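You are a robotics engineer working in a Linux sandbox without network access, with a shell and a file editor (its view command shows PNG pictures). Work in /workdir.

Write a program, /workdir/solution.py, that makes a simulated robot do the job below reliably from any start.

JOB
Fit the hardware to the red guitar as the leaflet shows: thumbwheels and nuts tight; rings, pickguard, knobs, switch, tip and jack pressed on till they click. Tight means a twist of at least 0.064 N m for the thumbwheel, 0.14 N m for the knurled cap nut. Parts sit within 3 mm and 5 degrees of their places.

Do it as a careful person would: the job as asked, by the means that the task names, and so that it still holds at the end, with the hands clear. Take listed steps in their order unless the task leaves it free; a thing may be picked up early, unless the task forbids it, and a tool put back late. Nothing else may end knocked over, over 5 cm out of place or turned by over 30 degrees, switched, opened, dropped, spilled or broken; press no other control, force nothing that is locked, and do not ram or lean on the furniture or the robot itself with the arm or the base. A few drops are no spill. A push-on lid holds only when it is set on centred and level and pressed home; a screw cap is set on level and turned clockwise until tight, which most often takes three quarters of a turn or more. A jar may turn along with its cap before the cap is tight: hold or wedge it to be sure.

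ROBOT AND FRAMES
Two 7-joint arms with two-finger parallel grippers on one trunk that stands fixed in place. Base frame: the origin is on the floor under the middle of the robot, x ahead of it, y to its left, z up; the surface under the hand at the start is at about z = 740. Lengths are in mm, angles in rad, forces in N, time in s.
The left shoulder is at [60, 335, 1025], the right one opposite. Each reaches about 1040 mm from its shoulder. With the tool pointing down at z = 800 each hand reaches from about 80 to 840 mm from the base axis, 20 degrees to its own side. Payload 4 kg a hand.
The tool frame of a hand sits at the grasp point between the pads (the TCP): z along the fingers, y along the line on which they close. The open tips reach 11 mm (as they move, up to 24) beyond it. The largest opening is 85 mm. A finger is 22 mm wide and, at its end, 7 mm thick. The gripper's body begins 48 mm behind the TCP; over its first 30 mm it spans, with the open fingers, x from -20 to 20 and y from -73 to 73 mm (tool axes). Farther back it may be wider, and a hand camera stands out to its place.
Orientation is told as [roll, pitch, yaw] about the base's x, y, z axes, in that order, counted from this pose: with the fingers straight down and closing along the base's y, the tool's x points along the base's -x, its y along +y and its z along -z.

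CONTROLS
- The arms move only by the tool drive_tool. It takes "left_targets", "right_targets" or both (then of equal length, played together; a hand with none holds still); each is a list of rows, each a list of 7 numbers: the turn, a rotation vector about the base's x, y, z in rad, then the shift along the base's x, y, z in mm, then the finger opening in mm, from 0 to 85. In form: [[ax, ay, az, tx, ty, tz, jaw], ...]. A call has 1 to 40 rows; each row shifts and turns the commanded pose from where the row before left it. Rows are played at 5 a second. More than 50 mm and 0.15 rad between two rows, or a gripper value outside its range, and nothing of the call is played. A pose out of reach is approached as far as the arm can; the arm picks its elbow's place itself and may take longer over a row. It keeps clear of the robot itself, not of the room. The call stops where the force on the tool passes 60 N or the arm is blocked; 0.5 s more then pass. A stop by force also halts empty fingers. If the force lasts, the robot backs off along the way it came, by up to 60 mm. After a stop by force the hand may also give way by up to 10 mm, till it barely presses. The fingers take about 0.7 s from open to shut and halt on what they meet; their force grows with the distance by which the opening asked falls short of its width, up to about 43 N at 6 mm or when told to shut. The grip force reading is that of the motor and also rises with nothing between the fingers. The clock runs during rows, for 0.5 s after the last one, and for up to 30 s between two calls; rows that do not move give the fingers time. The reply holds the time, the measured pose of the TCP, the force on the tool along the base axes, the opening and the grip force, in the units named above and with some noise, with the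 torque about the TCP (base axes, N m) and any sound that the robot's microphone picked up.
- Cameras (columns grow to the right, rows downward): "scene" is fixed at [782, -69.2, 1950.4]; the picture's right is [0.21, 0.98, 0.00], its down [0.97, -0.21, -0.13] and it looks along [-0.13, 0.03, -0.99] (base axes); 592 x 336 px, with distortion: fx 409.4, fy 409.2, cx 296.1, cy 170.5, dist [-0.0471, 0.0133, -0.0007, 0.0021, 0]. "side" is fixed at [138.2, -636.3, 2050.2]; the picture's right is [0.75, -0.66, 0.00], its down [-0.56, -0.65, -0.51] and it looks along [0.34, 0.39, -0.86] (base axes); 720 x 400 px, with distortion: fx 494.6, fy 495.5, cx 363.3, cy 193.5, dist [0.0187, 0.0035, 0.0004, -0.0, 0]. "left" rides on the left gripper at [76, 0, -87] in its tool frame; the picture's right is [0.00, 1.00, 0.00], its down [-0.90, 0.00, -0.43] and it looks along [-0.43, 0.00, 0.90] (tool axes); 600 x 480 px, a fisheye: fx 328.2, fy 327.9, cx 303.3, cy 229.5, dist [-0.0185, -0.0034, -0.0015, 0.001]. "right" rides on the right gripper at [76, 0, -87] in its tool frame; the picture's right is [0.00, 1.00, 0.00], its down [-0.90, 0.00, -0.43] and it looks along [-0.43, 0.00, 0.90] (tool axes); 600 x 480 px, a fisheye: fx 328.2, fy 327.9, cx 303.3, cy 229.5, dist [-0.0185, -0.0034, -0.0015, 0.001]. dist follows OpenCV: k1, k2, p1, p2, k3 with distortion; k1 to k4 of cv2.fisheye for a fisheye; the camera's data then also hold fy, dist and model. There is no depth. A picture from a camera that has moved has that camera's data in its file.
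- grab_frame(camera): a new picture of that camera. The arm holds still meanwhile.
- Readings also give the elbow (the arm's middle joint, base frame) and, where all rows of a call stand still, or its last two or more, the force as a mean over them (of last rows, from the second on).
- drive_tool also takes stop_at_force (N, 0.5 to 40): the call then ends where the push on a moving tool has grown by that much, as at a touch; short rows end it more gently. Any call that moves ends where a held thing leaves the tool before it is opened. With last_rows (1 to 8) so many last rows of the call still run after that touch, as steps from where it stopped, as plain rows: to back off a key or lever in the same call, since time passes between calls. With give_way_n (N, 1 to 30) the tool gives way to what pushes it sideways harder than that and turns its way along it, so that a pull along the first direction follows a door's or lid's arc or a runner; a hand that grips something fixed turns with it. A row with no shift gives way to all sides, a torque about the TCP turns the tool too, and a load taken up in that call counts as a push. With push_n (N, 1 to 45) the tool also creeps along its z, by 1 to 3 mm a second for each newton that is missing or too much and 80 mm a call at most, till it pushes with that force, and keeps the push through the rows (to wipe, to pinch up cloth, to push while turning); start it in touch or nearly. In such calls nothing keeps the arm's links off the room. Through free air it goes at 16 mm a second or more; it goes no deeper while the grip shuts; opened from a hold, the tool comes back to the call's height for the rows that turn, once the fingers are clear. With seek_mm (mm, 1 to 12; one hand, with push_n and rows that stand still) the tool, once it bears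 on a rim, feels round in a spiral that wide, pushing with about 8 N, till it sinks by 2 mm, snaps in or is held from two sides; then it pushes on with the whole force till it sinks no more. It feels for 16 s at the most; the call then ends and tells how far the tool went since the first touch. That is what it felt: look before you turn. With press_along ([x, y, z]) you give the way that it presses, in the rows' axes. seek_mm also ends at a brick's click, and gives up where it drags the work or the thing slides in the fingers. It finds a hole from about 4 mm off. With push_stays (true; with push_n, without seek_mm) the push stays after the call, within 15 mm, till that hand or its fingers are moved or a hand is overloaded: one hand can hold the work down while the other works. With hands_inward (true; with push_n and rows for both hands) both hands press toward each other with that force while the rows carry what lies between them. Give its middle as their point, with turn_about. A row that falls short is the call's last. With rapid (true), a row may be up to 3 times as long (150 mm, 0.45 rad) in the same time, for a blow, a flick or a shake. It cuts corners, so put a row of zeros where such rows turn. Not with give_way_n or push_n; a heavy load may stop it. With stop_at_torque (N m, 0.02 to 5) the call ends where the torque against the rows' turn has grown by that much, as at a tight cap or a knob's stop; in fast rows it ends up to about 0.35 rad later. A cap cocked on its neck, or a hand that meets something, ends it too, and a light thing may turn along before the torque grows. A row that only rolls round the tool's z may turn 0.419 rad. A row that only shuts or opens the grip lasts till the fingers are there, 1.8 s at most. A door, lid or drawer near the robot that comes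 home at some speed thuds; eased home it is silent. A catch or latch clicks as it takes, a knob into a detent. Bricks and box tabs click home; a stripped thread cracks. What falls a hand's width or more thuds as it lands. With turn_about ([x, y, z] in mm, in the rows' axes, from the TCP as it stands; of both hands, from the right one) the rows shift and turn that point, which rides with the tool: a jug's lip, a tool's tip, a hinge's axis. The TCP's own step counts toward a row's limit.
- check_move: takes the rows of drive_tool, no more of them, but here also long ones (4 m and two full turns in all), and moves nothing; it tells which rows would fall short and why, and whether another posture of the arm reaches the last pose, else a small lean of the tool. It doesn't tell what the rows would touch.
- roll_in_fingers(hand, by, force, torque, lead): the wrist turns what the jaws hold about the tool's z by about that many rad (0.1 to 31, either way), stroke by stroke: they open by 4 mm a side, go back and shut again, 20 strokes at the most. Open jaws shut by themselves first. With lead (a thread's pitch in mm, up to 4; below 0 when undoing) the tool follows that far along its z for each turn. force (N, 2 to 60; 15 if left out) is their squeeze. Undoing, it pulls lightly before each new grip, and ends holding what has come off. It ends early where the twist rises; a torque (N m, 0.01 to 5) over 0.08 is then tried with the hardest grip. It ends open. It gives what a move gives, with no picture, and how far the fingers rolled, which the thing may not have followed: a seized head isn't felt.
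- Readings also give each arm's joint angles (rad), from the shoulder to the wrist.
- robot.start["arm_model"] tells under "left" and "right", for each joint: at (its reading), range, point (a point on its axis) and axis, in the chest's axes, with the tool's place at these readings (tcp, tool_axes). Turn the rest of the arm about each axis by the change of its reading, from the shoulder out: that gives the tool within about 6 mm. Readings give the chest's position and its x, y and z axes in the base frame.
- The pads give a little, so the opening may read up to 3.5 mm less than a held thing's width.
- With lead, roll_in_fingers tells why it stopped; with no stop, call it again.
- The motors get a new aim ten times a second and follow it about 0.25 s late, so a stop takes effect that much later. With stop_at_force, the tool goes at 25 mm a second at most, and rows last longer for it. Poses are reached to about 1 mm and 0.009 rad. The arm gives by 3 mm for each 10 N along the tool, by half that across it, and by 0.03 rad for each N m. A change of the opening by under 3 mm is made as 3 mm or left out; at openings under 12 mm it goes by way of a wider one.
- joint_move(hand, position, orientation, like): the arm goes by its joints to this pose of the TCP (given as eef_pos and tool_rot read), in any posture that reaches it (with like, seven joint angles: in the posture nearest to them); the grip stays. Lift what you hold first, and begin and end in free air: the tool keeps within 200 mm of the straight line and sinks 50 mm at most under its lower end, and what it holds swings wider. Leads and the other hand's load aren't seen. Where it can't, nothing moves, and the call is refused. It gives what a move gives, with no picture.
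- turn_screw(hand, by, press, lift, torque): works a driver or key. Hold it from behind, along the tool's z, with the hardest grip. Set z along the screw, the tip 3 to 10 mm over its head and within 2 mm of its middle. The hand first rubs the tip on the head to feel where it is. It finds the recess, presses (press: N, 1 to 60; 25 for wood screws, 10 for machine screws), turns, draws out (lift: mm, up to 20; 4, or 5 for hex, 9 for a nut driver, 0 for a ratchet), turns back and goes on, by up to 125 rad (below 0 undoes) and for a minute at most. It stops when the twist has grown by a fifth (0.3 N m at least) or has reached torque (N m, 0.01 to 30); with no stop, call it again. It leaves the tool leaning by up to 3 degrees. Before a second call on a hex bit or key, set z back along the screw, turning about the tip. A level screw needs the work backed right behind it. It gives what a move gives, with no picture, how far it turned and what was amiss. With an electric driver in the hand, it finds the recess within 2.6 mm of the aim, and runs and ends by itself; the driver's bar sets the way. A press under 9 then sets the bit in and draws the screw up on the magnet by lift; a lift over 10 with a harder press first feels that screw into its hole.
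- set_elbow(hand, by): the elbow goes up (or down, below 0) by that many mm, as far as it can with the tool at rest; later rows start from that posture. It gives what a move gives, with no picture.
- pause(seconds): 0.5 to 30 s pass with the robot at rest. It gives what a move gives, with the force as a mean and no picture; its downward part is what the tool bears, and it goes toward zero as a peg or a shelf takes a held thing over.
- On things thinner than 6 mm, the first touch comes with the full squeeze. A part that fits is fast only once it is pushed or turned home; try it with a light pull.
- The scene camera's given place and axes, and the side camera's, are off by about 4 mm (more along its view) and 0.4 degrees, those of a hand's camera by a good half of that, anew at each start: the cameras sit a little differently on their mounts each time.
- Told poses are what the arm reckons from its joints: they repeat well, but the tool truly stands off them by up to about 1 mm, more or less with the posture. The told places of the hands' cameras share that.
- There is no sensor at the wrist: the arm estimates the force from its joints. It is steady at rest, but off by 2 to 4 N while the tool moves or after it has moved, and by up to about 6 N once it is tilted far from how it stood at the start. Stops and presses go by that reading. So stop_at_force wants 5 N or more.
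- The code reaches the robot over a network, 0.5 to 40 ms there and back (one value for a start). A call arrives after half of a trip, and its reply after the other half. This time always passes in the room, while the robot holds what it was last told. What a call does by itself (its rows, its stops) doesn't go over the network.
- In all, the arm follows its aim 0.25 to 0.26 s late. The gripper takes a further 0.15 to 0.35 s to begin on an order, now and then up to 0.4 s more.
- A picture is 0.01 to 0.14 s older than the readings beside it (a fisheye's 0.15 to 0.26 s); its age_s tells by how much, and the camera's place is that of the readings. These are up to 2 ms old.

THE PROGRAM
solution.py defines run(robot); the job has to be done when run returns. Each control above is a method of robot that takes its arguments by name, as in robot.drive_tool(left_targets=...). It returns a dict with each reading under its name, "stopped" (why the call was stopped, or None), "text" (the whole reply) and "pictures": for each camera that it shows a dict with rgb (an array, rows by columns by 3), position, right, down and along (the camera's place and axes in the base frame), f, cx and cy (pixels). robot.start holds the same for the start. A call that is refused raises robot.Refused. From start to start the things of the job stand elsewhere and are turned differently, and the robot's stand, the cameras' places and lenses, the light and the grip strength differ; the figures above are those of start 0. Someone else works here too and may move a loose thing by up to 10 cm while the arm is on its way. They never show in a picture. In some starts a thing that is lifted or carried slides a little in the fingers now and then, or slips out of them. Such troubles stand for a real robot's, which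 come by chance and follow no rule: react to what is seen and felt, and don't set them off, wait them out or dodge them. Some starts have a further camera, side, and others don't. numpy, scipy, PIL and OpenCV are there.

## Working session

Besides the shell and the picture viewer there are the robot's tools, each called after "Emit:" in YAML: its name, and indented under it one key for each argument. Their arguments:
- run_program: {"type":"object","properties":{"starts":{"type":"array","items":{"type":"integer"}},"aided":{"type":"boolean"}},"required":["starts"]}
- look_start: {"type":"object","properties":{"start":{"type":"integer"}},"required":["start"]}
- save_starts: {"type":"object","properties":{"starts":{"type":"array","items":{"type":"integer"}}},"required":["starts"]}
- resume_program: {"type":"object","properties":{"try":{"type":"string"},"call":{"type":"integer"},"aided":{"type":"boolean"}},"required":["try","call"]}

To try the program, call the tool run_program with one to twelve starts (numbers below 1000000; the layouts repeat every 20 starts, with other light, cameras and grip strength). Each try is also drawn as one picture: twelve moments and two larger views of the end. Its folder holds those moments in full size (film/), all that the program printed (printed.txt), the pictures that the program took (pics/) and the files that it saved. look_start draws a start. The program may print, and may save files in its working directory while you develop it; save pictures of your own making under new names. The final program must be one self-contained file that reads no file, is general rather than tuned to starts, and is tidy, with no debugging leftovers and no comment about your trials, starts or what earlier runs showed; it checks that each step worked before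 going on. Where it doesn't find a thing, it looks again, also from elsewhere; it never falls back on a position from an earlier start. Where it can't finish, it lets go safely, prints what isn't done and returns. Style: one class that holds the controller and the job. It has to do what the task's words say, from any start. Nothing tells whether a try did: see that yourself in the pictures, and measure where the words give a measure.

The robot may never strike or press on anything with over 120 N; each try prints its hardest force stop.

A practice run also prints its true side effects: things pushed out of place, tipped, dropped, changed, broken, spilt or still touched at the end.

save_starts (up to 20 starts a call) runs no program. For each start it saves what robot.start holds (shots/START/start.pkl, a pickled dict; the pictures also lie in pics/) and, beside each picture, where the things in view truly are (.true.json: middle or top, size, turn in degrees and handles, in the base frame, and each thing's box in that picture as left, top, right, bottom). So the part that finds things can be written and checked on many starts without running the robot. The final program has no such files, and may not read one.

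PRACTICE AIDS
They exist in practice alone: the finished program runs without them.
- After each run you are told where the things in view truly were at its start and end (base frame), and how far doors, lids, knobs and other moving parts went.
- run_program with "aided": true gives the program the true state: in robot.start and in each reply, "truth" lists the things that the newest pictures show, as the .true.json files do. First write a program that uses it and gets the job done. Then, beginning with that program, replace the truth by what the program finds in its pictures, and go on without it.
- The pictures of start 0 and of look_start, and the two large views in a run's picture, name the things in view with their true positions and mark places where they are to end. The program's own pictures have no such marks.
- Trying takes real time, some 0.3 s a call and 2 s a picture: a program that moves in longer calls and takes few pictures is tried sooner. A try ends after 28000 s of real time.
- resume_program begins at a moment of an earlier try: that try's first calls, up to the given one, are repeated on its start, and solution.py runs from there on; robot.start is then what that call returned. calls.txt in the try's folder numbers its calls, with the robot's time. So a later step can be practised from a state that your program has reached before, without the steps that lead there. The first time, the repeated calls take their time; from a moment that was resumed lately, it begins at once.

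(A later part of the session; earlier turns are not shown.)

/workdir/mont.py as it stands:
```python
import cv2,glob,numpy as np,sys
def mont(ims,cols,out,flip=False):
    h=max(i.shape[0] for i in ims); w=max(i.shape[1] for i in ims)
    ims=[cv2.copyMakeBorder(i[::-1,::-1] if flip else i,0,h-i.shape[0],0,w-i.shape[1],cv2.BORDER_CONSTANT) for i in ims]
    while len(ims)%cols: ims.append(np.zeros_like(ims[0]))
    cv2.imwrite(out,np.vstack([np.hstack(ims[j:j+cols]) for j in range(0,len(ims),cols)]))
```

```bash
cd /workdir && cat src/cb_find.py src/d_arm.py
```

```text
# Finding things

def grid(low, high, step):
    """Cells over a stretch of the table, their rows along x."""
    x, y = np.meshgrid(np.arange(low[0], high[0], step), np.arange(low[1], high[1], step), indexing="ij")
    return SimpleNamespace(low=np.array(low[:2], float), step=step, places=np.dstack([x, y]), shape=x.shape)


def fill(image, cells, outline, value):
    corners = np.round((np.asarray(outline)[:, 1::-1] - cells.low[::-1]) / cells.step * 16).astype(np.int32)
    cv2.fillPoly(image, [corners], float(value), shift=4)
    return image


def look_up(image, cells, points):
    return sample(image, (points[..., 1::-1] - cells.low[::-1]) / cells.step, False)


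def chart(views, cells, z, paints, reach=1.3):
    """For each paint, how well the views agree that the cells show it at a height."""
    points = np.dstack([cells.places, np.broadcast_to(z, cells.shape)]).reshape(-1, 3)
    sums, weights = np.zeros((len(paints), len(points))), np.zeros(len(points))
    for view in views:
        to = points - view.pose[:3, 3]
        near = np.flatnonzero(to[:, 0] ** 2 + to[:, 1] ** 2 < (reach * to[:, 2]) ** 2)
        tints = tints_at(view, points[near])
        weight = (tints > 0) * (200 / np.linalg.norm(to[near], axis=1)) ** 2
        weights[near] += weight
        for total, paint in zip(sums, paints):
            total[near] += weight * np.log(0.1 + 0.9 * suit(paint, tints))
    agreed = (np.exp(sums / np.maximum(weights, 1e-9)) - 0.1) / 0.9
    return np.where(weights > 0, agreed, np.nan).astype(np.float32).reshape(-1, *cells.shape)


def correlate(image, kernel):
    return cv2.filter2D(np.nan_to_num(image), -1, kernel.astype(np.float32), borderType=cv2.BORDER_CONSTANT)


def find_guitar(views, shape):
    """The guitar's pose, from its red outline and its cavities, and the share of its edges that were found."""
    cells = grid((200, -600), (1100, 600), 4)
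    red, = chart(views, cells, TABLE + BODY, ["red"], 2.0)
    around = grid((-260, -260), (261, 261), 4)
    guesses = []
    for yaw in np.arange(0, 2 * PI, PI / 40):
        axes = turn((0, 0, yaw))[:2, :2].T
        body = fill(np.zeros(around.shape), around, GUITAR_OUTLINE @ axes, 1)
        kernel = 2 * body - cv2.dilate(body, np.ones((13, 13)))
        for outline in CAVITIES.values():
            fill(kernel, around, outline @ axes, -1)
        scores = correlate(red - 0.4, kernel)
        guesses.append((scores.max(), level(*cells.places.reshape(-1, 2)[scores.argmax()], TABLE + BODY, yaw)))
    guess = max(guesses, key=lambda g: g[0])[1]
    views = best_views(views, guess[:3, 3], 3, False)
    return max((fit(shape, guess @ level(x, y, 0), views, (0.002, 0.002, 0.06, 8, 8, 0.5), (12, 8, 5, 3, 2, 2))
                for x, y in ((0, 0), (5, 5), (5, -5), (-5, 5), (-5, -5))), key=lambda result: result[1])


def best_views(views, point, count, inside=True):
    """The nearest views that show a point."""
    showing = [v for v in views if not inside or tints_at(v, np.reshape(point, (1, 3)))[0] > 0]
    return sorted(showing, key=lambda v: length(v.pose[:3, 3] - point))[:count]


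def blobs(mask, least):
    count, labels, stats, _ = cv2.connectedComponentsWithStats(mask.astype(np.uint8), connectivity=4)
    return [labels == i for i in range(1, count) if stats[i, cv2.CC_STAT_AREA] >= least]


def round_patch(size):
    return cv2.getStructuringElement(cv2.MORPH_ELLIPSE if size > 4 else cv2.MORPH_RECT, (size, size))


def opened(mask, size):
    return cv2.morphologyEx(mask.astype(np.uint8), cv2.MORPH_OPEN, round_patch(size)) > 0


def find_boards(views, cells):
    """The outlines of the wooden boards that the parts are laid out on."""
    wood, = chart(views, cells, TABLE + BOARD, ["wood"])
    outlines = []
    for blob in blobs(opened(wood > 0.5, 3), 12000 / cells.step ** 2):
        middle, size, angle = cv2.minAreaRect(cells.places[blob].astype(np.float32))
        outlines.append(cv2.boxPoints((middle, np.add(size, 2 * cells.step), angle)).astype(float))
    return outlines


def pattern(name, lean):
    """What a lying part shows from above: points inside its outline, with their paints."""
    shape = SHAPES[name]
    rest = frame(axes=turn((0, lean, 0)))
    rest[:3, 3] = -np.r_[carry(rest, shape.middle)[:2], carry(rest, shape.skin)[:, 2].min()]
    step = 1.5 if shape.radius < 30 else 3.0
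    places = grid((-shape.radius, -shape.radius), (shape.radius, shape.radius), step).places.reshape(-1, 2)
    eye, solids = carry(inverse(rest), (0, 0, 4000)), shape.solids + shape.marks
    depth, which = cast(solids, eye, unit(carry(inverse(rest), np.pad(places, ((0, 0), (0, 1)))) - eye))
    paints = np.array([PAINTS.index(s.paint) for s in solids])[which[which >= 0]]
    repeats = KINDS[name].repeats if lean in (0, PI) else 2 * PI
    yaws = np.linspace(0, repeats, max(1, round(repeats * max(shape.radius, 25) / 7)), endpoint=False)
    return SimpleNamespace(name=name, rest=rest, places=places[which >= 0], paints=paints, yaws=yaws,
                           area=len(paints) * step ** 2, layer=int(4000 - depth[which >= 0].mean() > 13))


PATTERNS = [pattern(name, lean) for name in SHAPES for lean in KINDS[name].lies]


def guesses(blob, names, evidence, cells, ground):
    """The poses of parts that best explain a blob in the charts, the best first."""
    area = blob.sum() * cells.step ** 2
    hull = fill(np.zeros(cells.shape), cells, convex_hull(cells, blob), 1)
    middles = np.argwhere(hull)
    stride = int(np.sqrt(len(middles) / 500)) + 1
    middles = middles[~np.any(middles % stride, 1)]
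    found = []
    for shown in PATTERNS:
        if shown.name in names and 0.12 * area < shown.area < 1.8 * area:
            turned = (shown.places @ (1, 1j) / cells.step) * np.exp(1j * shown.yaws)[:, None]
            offsets = (np.round(turned.real) + shown.paints * cells.shape[0]) * cells.shape[1] + np.round(turned.imag)
            scores = np.array([evidence[shown.layer].take(
                (middles @ (cells.shape[1], 1))[:, None] + offset, mode="clip").mean(1) for offset in offsets.astype(int)])
            for half in np.array_split(np.arange(len(scores)), 2 if shown.yaws[-1] > PI else 1):
                yaw, middle = np.unravel_index(scores[half].argmax(), scores[half].shape)
                cell = tuple(middles[middle])
                found.append(SimpleNamespace(
                    name=shown.name, gain=scores[half].max() * shown.area,
                    pose=level(*cells.places[cell], ground[cell], shown.yaws[half[yaw]]) @ shown.rest))
    return sorted(found, key=lambda guess: -guess.gain)


def likeness(shape, pose, views, others=()):
    """How well pictures show a model's paints within its outline, and something else around it."""
    inner, outer = [], []
    for view in views:
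        pixels = project(view, carry(pose, shape.skin))
        low, high = pixels.min(0) - 7, pixels.max(0) + 7
        stride = max(1.0, np.sqrt(np.prod(high - low) / 2500))
        pixels = grid(low, high, stride).places
        tints = sample(view.tints, pixels, False).astype(int)
        rays, eye = rays_of(view, pixels.reshape(-1, 2)), view.pose[:3, 3]
        solids = shape.solids + shape.marks
        depth, which = cast(solids, carry(inverse(pose), eye), rays @ pose[:3, :3])
        for other, at in others:
            met = cast(other.solids, carry(inverse(at), eye), rays @ at[:3, :3])[0]
            tints[(met < depth).reshape(tints.shape)] = 0
        which = which.reshape(tints.shape)
        apart = stride * cv2.distanceTransform((which < 0).astype(np.uint8), cv2.DIST_L2, 3)
        outer.append(1 - suit("thing", tints[(apart > 2) & (apart < 5 + stride) & (tints > 0)]))
        for number, solid in enumerate(solids):
            inner.append(suit(solid.paint, tints[(which == number) & (tints > 0)]))
    inner, outer = np.concatenate(inner), np.concatenate(outer)
    return (inner.mean(), outer.mean()) if min(len(inner), len(outer)) > 20 else (0.0, 0.0)


def convex_hull(cells, mask):
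    return cv2.convexHull(cells.places[mask].astype(np.float32))[:, 0]


def find_ground(views, cells, guitar):
    """The heights of the table and its boards (-inf beside it) and of the big things that are no part of the job."""
    table, raised, red = chart(views, cells, TABLE + 2, ["table", "raised", "red"], 1.7)
    ground = fill(np.full(cells.shape, -np.inf, np.float32), cells, convex_hull(cells, opened(table > 0.5, 7)), TABLE)
    for outline in find_boards(views, cells):
        fill(ground, cells, outline, TABLE + BOARD)
    body = fill(np.zeros(cells.shape), cells, carry(guitar, np.pad(GUITAR_OUTLINE, ((0, 0), (0, 1)))), 1)
    raised = (raised > 0.5) & (ground == TABLE) & (cv2.dilate(body, np.ones((13, 13))) == 0)
    raised = cv2.medianBlur(raised.astype(np.uint8), 5)
    clutter, free = np.zeros(cells.shape, np.float32), ground > 0
    for blob in blobs(opened(raised, round(80 / cells.step)), 1):
        blob = blob.astype(np.uint8)
        for _ in range(round(30 / cells.step)):
            blob = cv2.dilate(blob, None) & raised
        if np.nanmean(red[blob > 0]) < 0.05:
            rise = np.minimum(6 + 1.2 * cells.step * cv2.distanceTransform(blob, cv2.DIST_L2, 3), 45) * blob
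            free &= ~opened(blob, round(30 / cells.step))
        else:
            rise = leaflet_rise(cells, convex_hull(cells, blob > 0), guitar[:2, 3])
            free &= rise == 0
        clutter = np.maximum(clutter, (TABLE + rise) * (rise > 0))
    return ground, clutter, free


def leaflet_rise(cells, footprint, guitar):
    """How high the leaflet stands: it leans back from the edge that faces the guitar."""
    corners = cv2.approxPolyDP(footprint, 8, True)[:, 0]
    sides = list(zip(corners, np.roll(corners, -1, 0)))
    start, end = min(sides, key=lambda side: length((side[0] + side[1]) / 2 - guitar) - length(side[1] - side[0]))
    way = unit(end - start)
    back = way[::-1] * (1, -1) * np.sign(way[::-1] * (1, -1) @ (start - guitar))
    along, behind = (cells.places - start) @ way, (cells.places - start) @ back
    reach = ((footprint - start) @ way)[(footprint - start) @ back < 60]
    return np.clip(2.2 * (behind + 4), 0, 285) * ((along > reach.min() - 4) & (along < reach.max() + 4) & (behind < 290))


def rests(shape, pose, cells, ground):
    """The poses near a given one in which a part may rest on the ground."""
    middle = carry(pose, shape.middle)
    skin = carry(pose, shape.skin) - middle
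    leans = np.clip(14 / shape.radius, 0.3, 0.8) * np.linspace(-1, 1, 21)
    turns = Rotation.from_rotvec([(x, y, 0) for x in leans for y in leans]).as_matrix()
    points = skin @ turns.transpose(0, 2, 1) + middle * (1, 1, 0)
    heights = (look_up(ground, cells, points) - points[..., 2]).max(1).astype(np.float32).reshape(21, 21)
    heights += 0.3 * np.hypot(*np.meshgrid(leans, leans))
    lowest = np.pad((heights == cv2.erode(heights, np.ones((7, 7))))[1:-1, 1:-1], 1).ravel()
    chosen = sorted(np.flatnonzero(lowest), key=heights.take)[:2] + [len(turns) // 2]
    return [frame((*middle[:2], heights.take(i)), turns[i]) @ frame(-middle) @ pose for i in dict.fromkeys(chosen)]


def edge_shares(shape, pose, views, others):
    """The share of a model's edges that the views show, and that of its marks in the view that shows them best."""
    found, worth, marks = 0.0, 1e-6, []
    for view in views:
        edges = seek_edges(shape, pose, view, 2, others)
        hit, mark = edges.found * np.exp(-0.5 * edges.offset ** 2), edges.mark
        found, worth = found + hit[~mark] @ edges.worth[~mark], worth + edges.worth[~mark].sum()
        facing = unit(view.pose[:3, 3] - edges.points) @ pose[:3, :3] * shape.edges[edges.index, 6:9]
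        mark &= facing.sum(1) > 0.4
        if mark.sum() > 6:
            marks.append(hit[mark].mean())
    return found / worth, max(marks, default=None)


def examine(name, pose, views, cells, ground, others=(), reaches=(7, 5, 3, 2, 2)):
    """A part fitted to the views from a guessed pose, with how sure that is."""
    shape = SHAPES[name]
    views = best_views(views, carry(pose, shape.middle), 4)
    if not views:
        return SimpleNamespace(name=name, pose=pose, sure=0.0)
    pose, _ = fit(shape, pose, views, (0.05, 0.05, 0.2, 6, 6, 1.5), reaches, others)
    share, marks = edge_shares(shape, pose, views, others)
    inside, around = likeness(shape, pose, views, others)
    skin = carry(pose, shape.skin)
    gap = (skin[:, 2] - look_up(ground, cells, skin)).min()
    usual = np.interp(tilt_of(pose), (0.1, 0.5, 1.6, 2.6), (1, 0.85, 0.8, 0.6))
    marked = 1 if marks is None else 0.75 + 0.9 * marks
    sure = share * inside * around * usual * marked / (1 + (gap / 5) ** 2)
    return SimpleNamespace(name=name, pose=pose, sure=float(sure), terms=(share, inside, around, marks or -1, gap))


def shadow(cells, name, pose, margin=0):
    """The cells that a part covers."""
    mask = fill(np.zeros(cells.shape, np.uint8), cells,
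                cv2.convexHull(carry(pose, SHAPES[name].skin)[:, :2].astype(np.float32))[:, 0], 1)
    size = 2 * round(margin / cells.step) + 1
    return cv2.dilate(mask, np.ones((size, size))) > 0


def find_parts(views, names, cells, ground, free):
    """Explains what lies on the free cells as parts: for each thing, its likeliest readings, the best first."""
    ground = np.maximum(ground, TABLE)
    base = cv2.blur(cv2.dilate(ground, np.ones((5, 5))), (5, 5))
    charts = [np.nan_to_num(chart(views, cells, base + rise, PAINTS)) for rise in (6, 16)]
    thing = PAINTS.index("thing")
    evidence = [0.6 * (c[thing] * free) + 0.6 * (c * free) - 0.5 for c in charts]
    taken = (np.maximum(charts[0][thing], charts[1][thing]) > 0.5) & free
    waiting, things = blobs(opened(taken, 2), 100 / cells.step ** 2), []
    while waiting:
        blob = waiting.pop()
        tries = guesses(blob, names, evidence, cells, base)
        tries = [g for g in tries[:16] if g.gain > max(0.55 * tries[0].gain, 25)]
        readings = sorted((examine(g.name, pose, views, cells, ground)
                           for g in tries for pose in rests(SHAPES[g.name], g.pose, cells, ground)),
                          key=lambda reading: -reading.sure)
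        if readings and readings[0].sure > 0.12:
            things.append(readings)
            covered = shadow(cells, readings[0].name, readings[0].pose, 2)
            for layer in evidence:
                layer[:, covered] = -0.3
            if (blob & covered).any():
                waiting += blobs(opened(blob & ~covered, 4), 130 / cells.step ** 2)
    return things


# The arms

def lean_and_spin(pose):
    """A tool's orientation as a lean from pointing down and a spin about its own axis."""
    lean = least_turn(-UP, pose[:3, 2])
    return lean, yaw_of(turn(-lean) @ pose[:3, :3] @ POINTING_DOWN)


def posture(hand, poses):
    """The shoulder's distance from the wrist, the wrist's bend and its twist that tool poses call for."""
    side, upper, fore, swivel = SIDE[hand], 421.0, 314.0, 0.72
    wrist = poses[..., :3, 3] - 309.5 * poses[..., :3, 2] - (60, 335 * side, 1025)
    x, y, z = np.moveaxis(wrist, -1, 0)
    far = np.linalg.norm(wrist, axis=-1)
    bend = np.arccos(np.clip((far ** 2 - upper ** 2 - fore ** 2) / (2 * upper * fore), -1, 1))
    aside = fore * np.sin(bend) * np.sin(swivel)
    out = np.sqrt(np.maximum(x * x + y * y - aside ** 2, 1))
    polar = np.arctan2(out, z) - np.arctan2(fore * np.sin(bend) * np.cos(swivel), upper + fore * np.cos(bend))
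    heading = np.arctan2(y, x) + side * np.arctan2(aside, out)
    elbow = upper * np.stack([np.sin(polar) * np.cos(heading), np.sin(polar) * np.sin(heading), np.cos(polar)], -1)
    x, y, z = np.moveaxis(np.einsum("...i,...ij->...j", unit(wrist - elbow), poses[..., :3, :3]), -1, 0)
    return far, np.arccos(z), (-side * np.arctan2(y, -x)) % (2 * PI)


def strain(hand, poses, rise=0.0):
    """How awkward tool poses are for an arm, also when they are raised by rise; infinite where it can't take them."""
    worst = 0.0
    for z in {0.0, rise}:
        far, bend, twist = posture(hand, poses + frame((0, 0, z)) - np.eye(4))
        loads = np.abs([(far - 510) / (212 if z else 208), (bend - 1.12) / 0.8, (twist - PI) / (PI - 0.35)])
        worst = np.maximum(worst, np.where(loads.max(0) < 1, 0.4 * np.sum(loads ** 6, 0), np.inf))
    return worst


def way_between(hand, start, end, twist, step):
    """Poses from start to end that spin the tool whichever way its wrist, now at twist, allows."""
    (lean, spin), (last_lean, last_spin) = lean_and_spin(start), lean_and_spin(end)

    def poses(count, by):
        return np.array([frame(start[:3, 3] + t * (end[:3, 3] - start[:3, 3]),
                               turn(lean + t * (last_lean - lean)) @ turn((0, 0, spin + t * by)) @ POINTING_DOWN)
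                         for t in np.linspace(0, 1, count + 1)])

    by, far = wrap(last_spin - spin), length(end[:3, 3] - start[:3, 3])
    twists = np.unwrap(posture(hand, poses(8, by))[2])
    reached = twist + twists[-1] - twists[0]
    if abs(reached - PI) > PI + 0.1 and np.hypot(*(end - start)[:2, 3]) + 200 * abs(by) > 25:
        by += np.sign(PI - reached) * 2 * PI * SIDE[hand]
    way = poses(16, by)
    turned = 16 * max(length(turn_of(b @ inverse(a))) for a, b in zip(way, way[1:]))
    return poses(int(np.ceil(max(far / step, turned / 0.14, 1))), by)
```

```bash
cd /workdir && cat src/e_plan.py dev.py o7.py
```

```text
# Planning. A scene holds cells over the table with the heights of all that stands on them.

def scene_of(cells, heights):
    def widened(by):
        return cv2.dilate(np.maximum(heights, TABLE), round_patch(2 * round(by / cells.step) + 1))
    return SimpleNamespace(cells=cells, heights=heights, near=widened(2), wide=widened(6))


def stamp(heights, cells, solids, pose):
    """Raises the heights to the tops of some solids; one that slopes is taken slice by slice."""
    for solid in solids:
        corners = carry(pose, solid.corners)
        for z in np.unique(np.r_[np.arange(corners[:, 2].min(), corners[:, 2].max(), 3), corners[:, 2].max()]):
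            upper = corners[corners[:, 2] > z - 3]
            outline = cv2.convexHull(upper[:, :2].astype(np.float32))[:, 0]
            low = np.maximum((outline.min(0) - cells.low) // cells.step, 0).astype(int)
            window = heights[low[0]:low[0] + 100, low[1]:low[1] + 100]
            local = SimpleNamespace(low=cells.low + low * cells.step, step=cells.step)
            if window.size:
                np.maximum(window, fill(np.full(window.shape, -np.inf, np.float32), local, outline, z), out=window)


@lru_cache
def hand_points(opening, closed):
    """Points on the pads, all along their way from an opening to a narrower one, and on the rest of the hand."""
    rim = np.array([(x, -z) for side in (1, -1) for x, z in (
        (2 * side, 0), (6 * side, 0), (9.5 * side, 1.5), (11 * side, 5), (11 * side, 12), (11 * side, 22))])
    fingers = [(x, side * y, z + fingertip(max(2 * y - 13, closed)))
               for y in np.linspace(closed / 2 + 1, opening / 2 + 6.5, 4) for side in (1, -1) for x, z in rim]
    fingers += [(x, side * (opening / 2 + out), fingertip(opening) - back)
                for x in (-8, 0, 8) for side in (1, -1) for out, back in ((10, 6), (14, 14), (15, 25))]
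    body = linkage(opening)[2:]
    body = [s for s in body if s.high > 8] + [
        prism(oblong(44, 84), -100, -64), prism(circle(90, corners=12), -310, -104),
        prism(oblong(26, 40, -43), -125, -84), prism(oblong(34, 30, 82), -118, -84),
        prism(oblong(40, 96, 62), -175, -130)]
    return np.array(fingers), np.vstack([np.vstack([s.corners, edge_points(s, 22)[:, :3]]) for s in body])


def placed(poses, points):
    return points @ np.swapaxes(poses[..., :3, :3], -1, -2) + poses[..., None, :3, 3]


def room(scene, poses, points, wide=False):
    """How far points that ride with some poses stay above the scene."""
    points = placed(poses, points)
    return (points[..., 2] - look_up(scene.wide if wide else scene.near, scene.cells, points)).min(-1)


def hand_room(scene, poses, opening, closed, wide=False):
    fingers, body = hand_points(round(opening), round(closed))
    return np.minimum(room(scene, poses, fingers, wide), room(scene, poses, body, True) - 5)


def orientations(yaws, pitches, rolls=(0.0,)):
    return np.array([tool((0, 0, 0), yaw, pitch) @ frame(axes=turn((roll, 0, 0)))
                     for yaw in yaws for pitch in pitches for roll in rolls])


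def moved_to(poses, places):
    poses = np.broadcast_to(poses, np.broadcast_shapes(poses.shape, (*places.shape[:-1], 4, 4))).copy()
    poses[..., :3, 3] = places
    return poses


def all_round(count):
    return np.arange(count) * 2 * PI / count


def squeezed(hold, pose, hand_pose):
    """A part's pose in the tool frame once the pads have turned it to their faces and brought it to the middle."""
    held = inverse(hand_pose) @ pose
    if hold.across is None:
        swing = least_turn(held[:3, 2], unit(held[:3, 2] * (1, 0, 1)))
    else:
        swing = least_turn(held[:3, hold.across], np.array([0, np.sign(held[1, hold.across]), 0]))
    middle = carry(held, hold.middle)
    return frame(middle * (1, 0, 1), turn(swing)) @ frame(-middle) @ held


def closing_yaws(hold, pose):
    """The yaws at which a hand closes squarely on a part."""
    if hold.across is None and tilt_of(pose) % (PI - 0.3) < 0.3:
        return all_round(36)
    line = pose[:3, hold.across] if hold.across is not None else np.cross(UP, pose[:3, 2])
    return np.arctan2(line[1], line[0]) + np.array([PI / 2, -PI / 2])


def seatings(hand, name, held, seat, scene):
    """Hand poses that bring a held part to its seat, and what each costs."""
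    repeats, width = KINDS[name].repeats, KINDS[name].grips[0].width
    turns = np.arange(0, 2 * PI - 0.01, repeats or PI / 18)
    poses = np.array([seat @ level(0, 0, 0, yaw) @ inverse(held) for yaw in turns])
    raised = poses + frame((0, 0, 3)) - np.eye(4)
    blocked = np.where(hand_room(scene, raised, width + 7, width) < 0, np.inf, 0)
    return poses, strain(hand, poses, 50) + blocked + 0.3 * (hand_room(scene, raised, width + 7, width, True) < 0)


def plan_fitting(hand, name, pose, seat, scene, pitches):
    """The best grasp with which a hand takes an upright part straight to its seat, or None.

    Without a pose, it only tells whether the hand can reach the seat."""
    hold, plans = KINDS[name].grips[0], []
    for pitch in pitches:
        rise = KINDS[name].tips + 6 * abs(np.sin(pitch)) + 5 * (1 - np.cos(pitch))
        lowest = np.r_[hold.middle[:2], rise]
        for yaw in closing_yaws(hold, np.eye(4))[:1 if hold.across is None else 2]:
            inward = tool(lowest, yaw, pitch) @ frame((0, 0, -fingertip(hold.width)))
            cost = seatings(hand, name, inverse(inward), seat, scene)[1].min() + 4 * abs(pitch)
            if pose is None:
                plans.append(SimpleNamespace(cost=cost))
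                continue
            turns = all_round(36) if hold.across is None else [0.0]
            poses = np.array([pose @ level(0, 0, 0, by) @ inward for by in turns])
            for spare in (14, 8):
                opening = min(hold.width + spare, 85)
                costs = cost + strain(hand, poses, 70) + 0.1 * (14 - spare) + tightness(scene, poses, opening, hold.width)
                plans.append(SimpleNamespace(cost=costs.min(), hand=hand, hold=hold, opening=opening,
                                             grasp=inverse(pose) @ poses[costs.argmin()]))
    return min((plan for plan in plans if np.isfinite(plan.cost)), key=lambda plan: plan.cost, default=None)


def tightness(scene, poses, opening, closed):
    """What it costs that a grasp comes close to other things; infinite if it would touch them."""
    return (np.where(hand_room(scene, poses, opening, closed) < 0.7, np.inf, 0)
            + 0.5 * (hand_room(scene, poses, opening, closed, True) < 0.7))


def grasps(hand, hold, pose, scene, askew):
    """Hand poses that could take a part as it lies, with their openings and costs, the best of each orientation."""
    yaws = closing_yaws(hold, pose)
    if len(yaws) == 2:
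        yaws = (yaws[:, None] + ((0, -0.2, 0.2, -0.4, 0.4) if askew else (0,))).ravel()
    else:
        yaws = yaws[::2]
    turned = orientations(yaws, np.radians(np.arange(-60, 51, 7.5)), (0, -0.17, 0.17) if askew else (0,))
    line = turned[:, :3, 1] @ pose[:3, 2 if hold.across is None else hold.across]
    off = np.abs(np.arcsin(line)) if hold.across is None else np.arccos(np.minimum(np.abs(line), 1))
    tip, middle = fingertip(hold.width), carry(pose, hold.middle)
    bites = np.array([(x, 0, tip - z) for x in (0, -3, 3, -6, 6, -9, 9) for z in np.arange(-3, 12, 1.5)])
    for axes, skew in zip(turned, off):
        poses = moved_to(axes, middle - bites @ axes[:3, :3].T)
        if skew > 0.5 or np.isinf(strain(hand, poses[5], 70)):
            continue
        x, _, z = np.moveaxis(bites[:, None] + (carry(pose, hold.patch) - middle) @ axes[:3, :3], -1, 0)
        corner = np.stack([np.abs(x) - 6, z - tip + 5])
        depth = 5 - np.linalg.norm(np.maximum(corner, 0), axis=0) - np.minimum(corner.max(0), 0)
        cover = np.clip((depth - 0.5) / 2.5, 0, 1).mean(1)
        clear = placed(inverse(pose) @ poses, hand_points(round(hold.width), round(hold.width))[0])[..., 2].min(1)
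        keep = (cover > 0.3) & (clear > hold.above)
        if keep.any():
            costs = 2.5 * (1 - cover) + 0.03 * np.abs(bites[:, 0]) + 3 * skew + 0.5 * tilt_of(axes @ frame(
                axes=POINTING_DOWN)) ** 2 + strain(hand, poses[5], 70)
            yield poses[keep], costs[keep], hold.width + 30 * np.tan(skew)


def plan_moves(hand, name, pose, scene, lean, askew):
    """Grasps, the best first, with which a hand can take a part and set it down on a flat top at some tilt."""
    shape, plans = SHAPES[name], []
    for rank, hold in enumerate(KINDS[name].grips):
        for poses, costs, width in grasps(hand, hold, pose, scene, askew):
            held = np.array([squeezed(hold, pose, p) for p in poses[:1]])[0]
            rest = laid_down(name, held, lean)
            if rest is None:
                continue
            helds = moved_to(held, held[:3, 3] - (poses[:, :3, 3] - poses[0, :3, 3]) @ poses[0, :3, :3])
            puts = rest @ np.linalg.inv(helds)
            fingers, body = hand_points(round(hold.width + 8), round(hold.width))
            drops = np.maximum(1.2 - placed(puts, fingers)[..., 2].min(1), 0)
            if placed(puts[0], body)[:, 2].min() < 8:
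                continue
            costs = costs + np.where(drops > 4, np.inf, 0.3 * drops) + 0.4 * rank + 0.5 * tilt_of(
                puts[0] @ frame(axes=POINTING_DOWN)) ** 2
            for spare in (14, 8):
                opening = min(width + spare, 85)
                total = costs + 0.1 * (14 - spare) + tightness(scene, poses, opening, hold.width)
                best = total.argmin()
                if np.isfinite(total[best]):
                    plans.append(SimpleNamespace(
                        cost=total[best], hand=hand, hold=hold, opening=opening, grasp=inverse(pose) @ poses[best],
                        held=helds[best], rest=shifted(rest, drops[best] * UP)))
    return sorted(plans, key=lambda plan: plan.cost)


def laid_down(name, held, lean):
    """How a held part lies at a tilt on a flat top at the origin with the closing line level, or None."""
    line = held[1, :3]
    if lean and abs(line[2]) > 0.1:
        return None
    choices = [frame(axes=turn(side * lean * line)) for side in (1, -1)]
    rest = min(choices, key=lambda choice: (choice @ inverse(held))[2, 2])
    if KINDS[name].repeats and 0 < lean < PI and abs(line[1]) < 0.9:
        return None
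    skin = carry(rest, SHAPES[name].skin)
    return shifted(rest, -np.r_[carry(rest, SHAPES[name].middle)[:2], skin[:, 2].min()])


def spots(hand, name, held, rest, scene, near, helper):
    """Free, flat places, the best first, where a hand can set a part down within easy reach of a helper hand."""
    cells, width = scene.cells, 2 * np.abs(carry(held, SHAPES[name].skin)[:, 1]).max()
    places = np.dstack([cells.places, scene.heights])[5::10, 5::10].reshape(-1, 3)
    places = places[np.isin(places[:, 2], (TABLE, TABLE + BOARD, TABLE + BODY))]
    away = np.linalg.norm(places[:, :2] - (60, 335 * SIDE[helper]), axis=1)
    places, away = places[(away > 330) & (away < 715)], away[(away > 330) & (away < 715)]
    outline = cv2.convexHull(carry(rest, SHAPES[name].skin)[:, :2].astype(np.float32))[:, 0]
    rim = along_outline(outline, 5)[0]
    turns = np.array([level(0, 0, 0, yaw) for yaw in all_round(24)])
    frames = moved_to(turns, places[:, None]).reshape(-1, 4, 4)
    costs = np.repeat(0.002 * np.linalg.norm(places - near, axis=1) + 0.5 * ((away - 520) / 190) ** 4
                      + 0.5 * (places[:, 2] == TABLE + BODY), len(turns))
    costs += strain(hand, frames @ rest @ inverse(held), 70)
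    for margin, cost in ((-6, np.inf), (0, np.inf), (6, np.inf), (12, np.inf), (20, 0.3), (28, 0.2), (38, 0.1)):
        frames, costs = frames[np.isfinite(costs)], costs[np.isfinite(costs)]
        points = placed(frames, np.pad(rim + margin * unit(rim), ((0, 0), (0, 1))))
        costs += np.where((look_up(scene.heights, cells, points) != points[..., 2]).any(1), cost, 0)
    order = np.argsort(costs)[:1500]
    poses, costs = frames[order] @ rest, costs[order]
    costs += tightness(scene, poses @ inverse(held), width + 10, width)
    return [(costs[i], poses[i]) for i in np.argsort(costs) if np.isfinite(costs[i])]
import pickle,glob,os
for f in sorted(glob.glob('/workdir/src/[a-e]*.py')): exec(compile(open(f).read(),f,'exec'))
from mont import mont
def draw(view,shape,pose,im=None,k=3,col=(255,0,255),others=()):
    if im is None: im=cv2.resize(view.image[:,:,::-1],None,fx=k,fy=k,interpolation=cv2.INTER_CUBIC).clip(0,255).astype(np.uint8)
    idx,pts,_=visible_edges(shape,pose,view,others)
    uv=project(view,pts)
    for u in uv:
        if np.abs(u).max()<2000: cv2.circle(im,tuple(np.round(((u+.5)*k-.5)*16).astype(int)),16 if k>1 else 8,col,-1,cv2.LINE_AA,4)
    return im
def crop(view,shape,pose,n=300,pad=1.25,others=(),dots=True):
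    c=carry(pose,shape.middle); u=project(view,c[None])[0]; r=pad*shape.radius*330/length(c-view.pose[:3,3]); k=n/(2*r)
    M=np.array([[k,0,n/2-k*u[0]],[0,k,n/2-k*u[1]]])
    im=cv2.warpAffine(view.image[:,:,::-1],M,(n,n),flags=cv2.INTER_CUBIC).clip(0,255).astype(np.uint8)
    if dots:
        f=seek_edges(shape,pose,view,2,others)
        for p in f.pixels@M[:,:2].T+M[:,2]: cv2.circle(im,tuple(np.round(p*16).astype(int)),16,(255,0,255),-1,cv2.LINE_AA,4)
    return im
def cornermask(v):
    y,x=np.mgrid[:480,:600]; v.clear[np.hypot(x-v.centre[0],y-v.centre[1])>325]=0; v.clear[:3]=0; v.clear[-3:]=0; v.clear[:,:3]=0; v.clear[:,-3:]=0
def viewof(p):
    v=make_view(p); place_view(v,p['pose']); gripper_shade(v,p["tool"],p["jaw"]); read_tints(v); v.tag=p['tag']; v.cam=p['cam']; return v
def survey(s):
    L,T=pickle.load(open('/workdir/v/survey%d.pkl'%s,'rb')); return [viewof(p) for p in L],T
import os; os.environ['OMP_NUM_THREADS']=os.environ['OPENBLAS_NUM_THREADS']='1'
from dev import *
import sys,time
from collections import Counter
from multiprocessing import Pool
cv2.setNumThreads(1)
gm=guitar_model()
def one(s):
    V,T=survey(s); V=V[2:]; t=time.time()
    G,q=find_guitar([V[0]],gm)
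    cells=grid(G[:2,3]-(300,740),G[:2,3]+(460,740),2)
    ground,clutter,free=find_ground(V,cells,G)
    body=fill(np.zeros(cells.shape),cells,carry(G,np.pad(GUITAR_OUTLINE,((0,0),(0,1)))),1)
    free=free&(cv2.dilate(body,np.ones((5,5)))==0)
    things=find_parts(V,list(SHAPES),cells,ground,free)
    pickle.dump((G,cells,ground,clutter,things),open('v/found%d.pkl'%s,'wb'))
    c=Counter(r[0].name for r in things)
    out='%d %.0fs miss %s extra %s'%(s,time.time()-t,[n for n in KINDS if c[n]<KINDS[n].count],[(n,[round(r[0].sure,2) for r in things if r[0].name==n]) for n in KINDS if c[n]>KINDS[n].count])
    out+=' low %s'%[(r[0].name,round(r[0].sure,2)) for r in things if r[0].sure<.25]+' lying %s'%[(r[0].name,round(np.degrees(tilt_of(r[0].pose)))) for r in things if tilt_of(r[0].pose)>.5 and 'tip' not in r[0].name]
    for x in T[1:]:
        n=x['name'].replace('knurled ','')
        r=min(things,key=lambda r:length(carry(r[0].pose,SHAPES[r[0].name].middle)-x['centre'])); b=r[0]
        e=carry(b.pose,SHAPES[b.name].middle)-x['centre']; ti=np.degrees(tilt_of(b.pose))
        if b.name!=n or length(e)>3.5 or abs(ti-x['tilt'])>7: out+='\n     %s tilt %d -> %s %s tilt %.0f %s'%(n,x['tilt'],b.name,e.round(),ti,[(q.name[:6],round(np.degrees(tilt_of(q.pose))),round(float(q.sure),2)) for q in r[:4]])
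    return out
for o in Pool(2).imap(one,list(map(int,sys.argv[1:])) or range(20,40)): print(o,flush=True)
```

```bash
cd /workdir && cat t2.py t3.py base.py
```

```text
import pickle
INST=[('thumbwheel',level(70,37,0)),('thumbwheel',level(70,-37,0)),('saddle bridge',level(70,0,8)),('tailpiece bar',level(116,0,0)),('cap nut',level(116,41,12)),('cap nut',level(116,-41,12)),('twin-coil pickup',level(20,0,-18)),('slim pickup',level(-35,0,-18)),('covered pickup',level(-90,0,-18))]
class X:
    def __init__(s,robot):
        s.robot=robot; s.state=robot.start; s.aim={h:s.pose(h) for h in SIDE}; s.jaw={h:85. for h in SIDE}; s.log=[]
        s.mount={h:inverse(s.pose(h))@make_view(robot.start['pictures'][h]).told for h in SIDE if h in robot.start.get('pictures',{})}
    def pose(s,h): return frame(s.state[h+'_eef_pos'],Rotation.from_euler('xyz',s.state[h+'_tool_rot']).as_matrix()@POINTING_DOWN)
    def show(s,h,t):
        r=s.state
        extra={k:v for k,v in r.items() if not k.startswith(('left_','right_','chest','left j','right j')) and not k.startswith('stopped in') and k not in('text','pictures','truth','clock') and v is not None}
        print('  ',t,r['clock'],'F',r[h+'_contact_force'],'w',r[h+'_grip_width'],{k[:20]:str(v)[:25 if 'as much as was asked' in str(v) else 200] for k,v in extra.items() if 'joints allow' not in k} or '')
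    def move(s,h,T,jaw=None,step=48,settle=2,**k):
        if jaw is not None: s.jaw[h]=float(jaw)
        P=list(way_between(h,s.aim[h],T,PI-s.state[h+'_joint angles'][6],step))+[T]*settle
        rows=[[*map(float,turn_of(b@inverse(a))),*map(float,b[:3,3]-a[:3,3]),s.jaw[h]] for a,b in zip(P,P[1:])]
        s.aim[h]=T
        for i in range(0,len(rows),40):
            s.state=s.robot.drive_tool(**{h+'_targets':rows[i:i+40]},**k)
            if s.state['stopped']: break
        if s.state['stopped'] or 'push_n' in k: s.aim[h]=s.pose(h)
        elif settle>=2 and length(s.pose(h)[:3,3]-T[:3,3])>1.3 and length(s.state[h+'_contact_force'])<5: s.aim[h]=s.pose(h)
    def look(s,h,tag=''):
        p=s.robot.grab_frame(camera=h)['pictures'][h]; v=make_view(p); T=s.pose(h); place_view(v,T@s.mount[h]); gripper_shade(v,T,s.state[h+'_grip_width'])
        s.log.append(dict(p,tag=tag,cam=h,tool=T,jaw=s.state[h+'_grip_width'],pose=v.pose)); return v
    def calibrate(s,h):
        vs=[]
        for x,y in ((380,420),(480,330),(560,430)):
            s.move(h,tool([x,y*SIDE[h],930],0.3*SIDE[h])); vs.append(s.look(h,'cal'))
        v=vs[0]; v.image=np.median([u.image for u in vs],0).astype(np.float32)
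        v.clear[:]=1; place_view(v,s.mount[h]); w=s.state[h+'_grip_width']
        m=model(pads(w),spacing=1.5); m.edges[:,12]=0; m.edges=m.edges[(m.edges[:,2]>fingertip(w)-34)]
        K=np.eye(6); K[3:,:3]=np.cross(s.mount[h][:3,3]-m.middle,np.eye(3)).T
        C=K@np.diag(np.r_[[.004]*3,[3,3,3]]**2)@K.T
        E,sh=max((fit(m,frame((x,y,0)),[v,v],C,(8,5,3,2,2),expected=np.eye(4)) for x in (-4,0,4) for y in (-3,0,3)),key=lambda r:r[1]); s.mount[h]=inverse(E)@s.mount[h]; print('cal',h,sh,E[:3,3])
    def save(s,name): pickle.dump(dict(mount=s.mount,G=s.G,aim=s.aim,jaw=s.jaw,held=getattr(s,'held',None),name=getattr(s,'name',None)),open(name+'.pkl','wb'))
    def load(s,path): s.__dict__.update(pickle.load(open(path,'rb')))
    def tru(s,h):
        for t in s.state.get('truth') or []:
            if s.name in t['name'] and t['foot_top_z'][1]>780: print('      truth',carry(inverse(s.G),t['centre']).round(1),t['yaw'],t['tilt'],t['foot_top_z'])
    def truth(s,name):
        for t in s.state.get('truth') or []:
            if name in str(t): print('      truth',str(t)[:260])
    def up(s,h,z=865): s.move(h,shifted(s.aim[h],[0,0,z-s.aim[h][2,3]]),settle=0)
    def fetch(s,h,name,P,width,low,flip=False,rnd=False,yaw0=None):
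        sh=SHAPES[name]
        def G(P):
            yaw=yaw_of(P) if not rnd else 0
            c=carry(P,[0,-7.8 if name=='pickguard' else 0,low])
            if name not in('pickguard','control plate'): yaw+=PI/2
            if rnd: return tool(c+UP*fingertip(width),SIDE[h]*0.6 if yaw0 is None else yaw0)
            return min([tool(c+UP*fingertip(width),yaw+k*PI) for k in(0,1)],key=lambda T:abs(posture(h,T)[2]-2.2))
        s.up(h)
        for i in range(3):
            T=G(P); s.move(h,shifted(T,[0,0,865-T[2,3]]),85,settle=0)
            s.move(h,shifted(T,[0,0,45])); v=s.look(h,name); s.state=s.robot.pause(seconds=0.5)
            c=[t for t in s.state['truth'] if t['name']==name]
            if not c: break
            t=min(c,key=lambda t:length(t['centre'][:2]-P[:2,3]))
            if length(t['centre'][:2]-P[:2,3])<12: break
            print('moved',t); P=level(*t['centre'][:2],t['foot_top_z'][0],np.radians(t['yaw'])); s.up(h)
        P,q=fit(sh,P,[v],[.001,.001,.05,5,5,.1],(10,6,4,3,2,2)); print(name,'at',P[:3,3].round(1),round(q,2))
        T=G(P); s.move(h,shifted(T,[0,0,25]),min(width+14,85),settle=2); s.move(h,T,step=12); s.move(h,T,0,settle=4); s.show(h,'grip')
        s.held=inverse(s.pose(h))@P; s.name=name
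        s.up(h)
    def roll(s,h,tq):
        for i in range(4):
            s.state=s.robot.roll_in_fingers(hand=h,by=25,force=15,torque=tq,lead=1.0); s.rep(h,'roll')
            if s.state['stopped']: break
        s.aim[h]=s.pose(h)
    def place(s,h,seat,clear,rnd=False,covered=(),yaw=None):
        sh=SHAPES[s.name]
        def T():
            S=s.G@seat
            if rnd: 
                c=carry(s.held,[0,0,0]); t=tool([0,0,0],SIDE[h]*0.6 if yaw is None else yaw); return shifted(t,S[:3,3]-carry(t,c))
            opts=[S@level(0,0,0,k*PI)@inverse(s.held) for k in((0,) if s.name in('pickguard','control plate') else (0,1))]
            return min(opts,key=lambda T:abs(posture(h,T)[2]-1.9))
        t=T(); s.move(h,shifted(t,[0,0,865-t[2,3]]),settle=0)
        for i in range(2):
            t=shifted(T(),[0,0,clear+(8 if i==0 else 3)]); s.move(h,t,step=20,settle=3); v=s.look(h,'hover '+s.name); Tm=s.pose(h)
            P,q=fit(sh,Tm@s.held,[v],[.03,.03,.001 if rnd else .03,1,1,.5],(5,4,3,2,2)); H=inverse(Tm)@P
            G,qg=fit(joined([(guitar_model(covered),np.eye(4))]+[(SHAPES[n],p) for n,p in INST]),s.G,[v],[.002,.002,.01,2,2,.5],(5,3,2,2),[(sh,P)])
            print('   held shift',(H[:3,3]-s.held[:3,3]).round(2),(turn_of(H@inverse(s.held))).round(3),round(q,2),'guitar',(carry(G,seat[:3,3])-carry(s.G,seat[:3,3])).round(2),round(qg,2))
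            s.log[-1].update(P=P,G=G,name=s.name)
            s.held=H; s.G=G
        t=T(); s.move(h,shifted(t,[0,0,clear+1]),step=5)
        s.move(h,shifted(t,[0,0,-8]),step=2,settle=0,stop_at_force=7); s.rep(h,'down'); s.press(h,6)
    def rep(s,h,t):
        s.show(h,t+str((inverse(s.G)@s.pose(h)@s.held)[:3,3].round(1).tolist()))
    def press(s,h,n,**k):
        s.move(h,s.aim[h],settle=6,push_n=n,**k); s.rep(h,'press%d'%n)
    def free(s,h,w):
        s.move(h,shifted(s.aim[h],[0,0,max(0,0.3*s.state[h+'_contact_force'][2])]),settle=1); s.move(h,s.aim[h],w+7,settle=4); s.show(h,'open'); s.move(h,shifted(s.aim[h],[0,0,35]),step=15); v=s.look(h,'after '+s.name); s.up(h); s.tru(h); s.save('s%d'%len(s.log))
def run(robot):
    s=X(robot); r=np.radians
    park={'left':tool([330,560,1000],0.5),'right':tool([330,-560,1000],-0.5)}
    s.G=level(448,55,784,r(-94))@level(4.06,-.48,0,.0083)
    try:
        job(s,park,r)
    finally: pickle.dump(s.log,open('log.pkl','wb'))
def job(s,park,r):
    s.move('left',tool([400,420,1000],0.0))
    s.move('right',tool([400,-120,1000],0))
    s.move('left',tool([380,170,1020],-PI/2+2*PI,0.9),settle=3); s.show('left','a'); s.look('left','a'); s.log[-1]['other']=s.pose('right')
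    s.move('right',tool([400,-120,1000],-PI/2),settle=3); s.look('left','b'); s.log[-1]['other']=s.pose('right')
    s.move('right',tool([400,-120,1000],-PI),settle=3); s.look('left','b'); s.log[-1]['other']=s.pose('right')
    s.move('left',tool([400,420,1000],PI)); s.move('left',park['left'])
    for x,y,yaw,p in ((450,-400,-PI,-1.0),(450,-400,-PI,.5),(450,-400,-PI/2,-1.0),(450,-400,-PI/2,.5),(450,-400,0,.5),(450,-400,0,-.5),(650,-400,0,-.5),(650,-400,-PI,-1.0),(650,-400,-1.5*PI,-1.0),(650,-400,-1.5*PI,.5)):
        T=tool([x,y,860],yaw,p); q=posture('right',T)
        if q[0]>722 or q[1]>2.0: print('skip',x,yaw,p,np.round(q,2)); continue
        s.move('right',T,settle=3); j=s.state['right_joint angles']; E=s.pose('right')
        print(x,round(yaw,2),p,np.round(q,2),j[5],round(PI-j[6],2),(E[:3,3]-T[:3,3]).round(1),round(length(turn_of(E@inverse(T))),3),s.state['right_contact_force'],s.state['right_elbow'],s.state['stopped'])
import numpy as np, cv2, pickle, json
from scipy.spatial.transform import Rotation as Rot
DOWN=np.diag([-1.,1,-1])
SIDE={'left':1,'right':-1}
def turn(v): return Rot.from_rotvec(v).as_matrix()
def frame(p=(0,0,0),R=np.eye(3)):
    T=np.eye(4); T[:3,:3]=R; T[:3,3]=p; return T
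def tool(p,yaw=0.,pitch=0.): return frame(p,turn([0,0,yaw])@turn([0,-pitch,0])@DOWN)
def lean_spin(R):
    z=R[:,2]; a=np.cross([0,0,-1.],z); s=np.linalg.norm(a)
    lean=a/max(s,1e-9)*np.arctan2(s,-z[2])
    M=turn(-lean)@R@DOWN
    return lean,np.arctan2(M[1,0],M[0,0])
def posture(hand,T):
    s=SIDE[hand]; z=T[:3,2]
    W=T[:3,3]-309.5*z-[60,335*s,1025]
    d=np.linalg.norm(W)
    bend=np.arccos(np.clip((d*d-421**2-314**2)/(2*421*314),-1,1))
    A=421+314*np.cos(bend); B=314*np.sin(bend)*np.cos(.72); C=314*np.sin(bend)*np.sin(.72)
    r=np.sqrt(max(W[0]**2+W[1]**2-C*C,1))
    pol=np.arctan2(r,W[2])-np.arctan2(B,A); az=np.arctan2(W[1],W[0])+s*np.arctan2(C,r)
    E=421*np.array([np.sin(pol)*np.cos(az),np.sin(pol)*np.sin(az),np.cos(pol)])
    f=(W-E)/np.linalg.norm(W-E)
    return d,np.arccos(f@z),(-s*np.arctan2(f@T[:3,1],-f@T[:3,0]))%(2*np.pi)
class B:
    def __init__(s,robot):
        s.r=robot; s.last=robot.start
        s.jaw={h:85. for h in SIDE}
        s.aim={h:s.pose(h) for h in SIDE}
        s.log=[]
    def pose(s,h):
        return frame(s.last[h+'_eef_pos'],Rot.from_euler('xyz',s.last[h+'_tool_rot']).as_matrix()@DOWN)
    def path(s,h,T,step=48):
        A=s.aim[h]; l0,s0=lean_spin(A[:3,:3]); l1,s1=lean_spin(T[:3,:3])
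        wrap=lambda a:(a+np.pi)%(2*np.pi)-np.pi
        at=lambda t,ds:frame(A[:3,3]+t*(T[:3,3]-A[:3,3]),turn(l0+t*(l1-l0))@turn([0,0,s0+t*ds])@DOWN)
        ds=wrap(s1-s0)
        q=np.unwrap([posture(h,at(t,ds))[2] for t in np.linspace(0,1,9)])
        end=np.pi-s.last[h+'_joint angles'][6]+q[-1]-q[0]
        if abs(end-np.pi)>np.pi+0.15: ds+=np.sign(np.pi-end)*2*np.pi*SIDE[h]
        n=int(np.ceil(max(np.linalg.norm(T[:3,3]-A[:3,3])/step,np.hypot(np.linalg.norm(l1-l0),ds)/0.14,1)))
        return [at(t,ds) for t in np.linspace(0,1,n+1)]
    def go(s,h,T,jaw=None,step=48,settle=2,**k):
        if jaw is not None: s.jaw[h]=float(jaw)
        P=s.path(h,T,step)+[T]*settle
        rows=[[*map(float,Rot.from_matrix(b[:3,:3]@a[:3,:3].T).as_rotvec()),*map(float,b[:3,3]-a[:3,3]),s.jaw[h]] for a,b in zip(P,P[1:])]
        s.aim[h]=T
        for i in range(0,len(rows),40):
            s.last=s.r.drive_tool(**{h+'_targets':rows[i:i+40]},**k)
            if s.last['stopped']: print('stopped',s.last['stopped']); s.aim[h]=s.pose(h); break
        e=np.linalg.norm(s.pose(h)[:3,3]-s.aim[h][:3,3])
        if e>3: print('SHORT',e,s.last['text'].split('\n')[-1]); s.aim[h]=s.pose(h)
        return s.last
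    def pic(s,c,tag=''):
        p=s.r.grab_frame(camera=c)['pictures'][c]
        p=dict(p); p['tag']=tag; p['cam']=c
        if c in SIDE: p['tool']=s.pose(c); p['jaw']=s.last[c+'_grip_width']; p['q']=s.last[c+'_joint angles']
        s.log.append(p); return p
    def save(s): pickle.dump(s.log,open('log.pkl','wb'))
```

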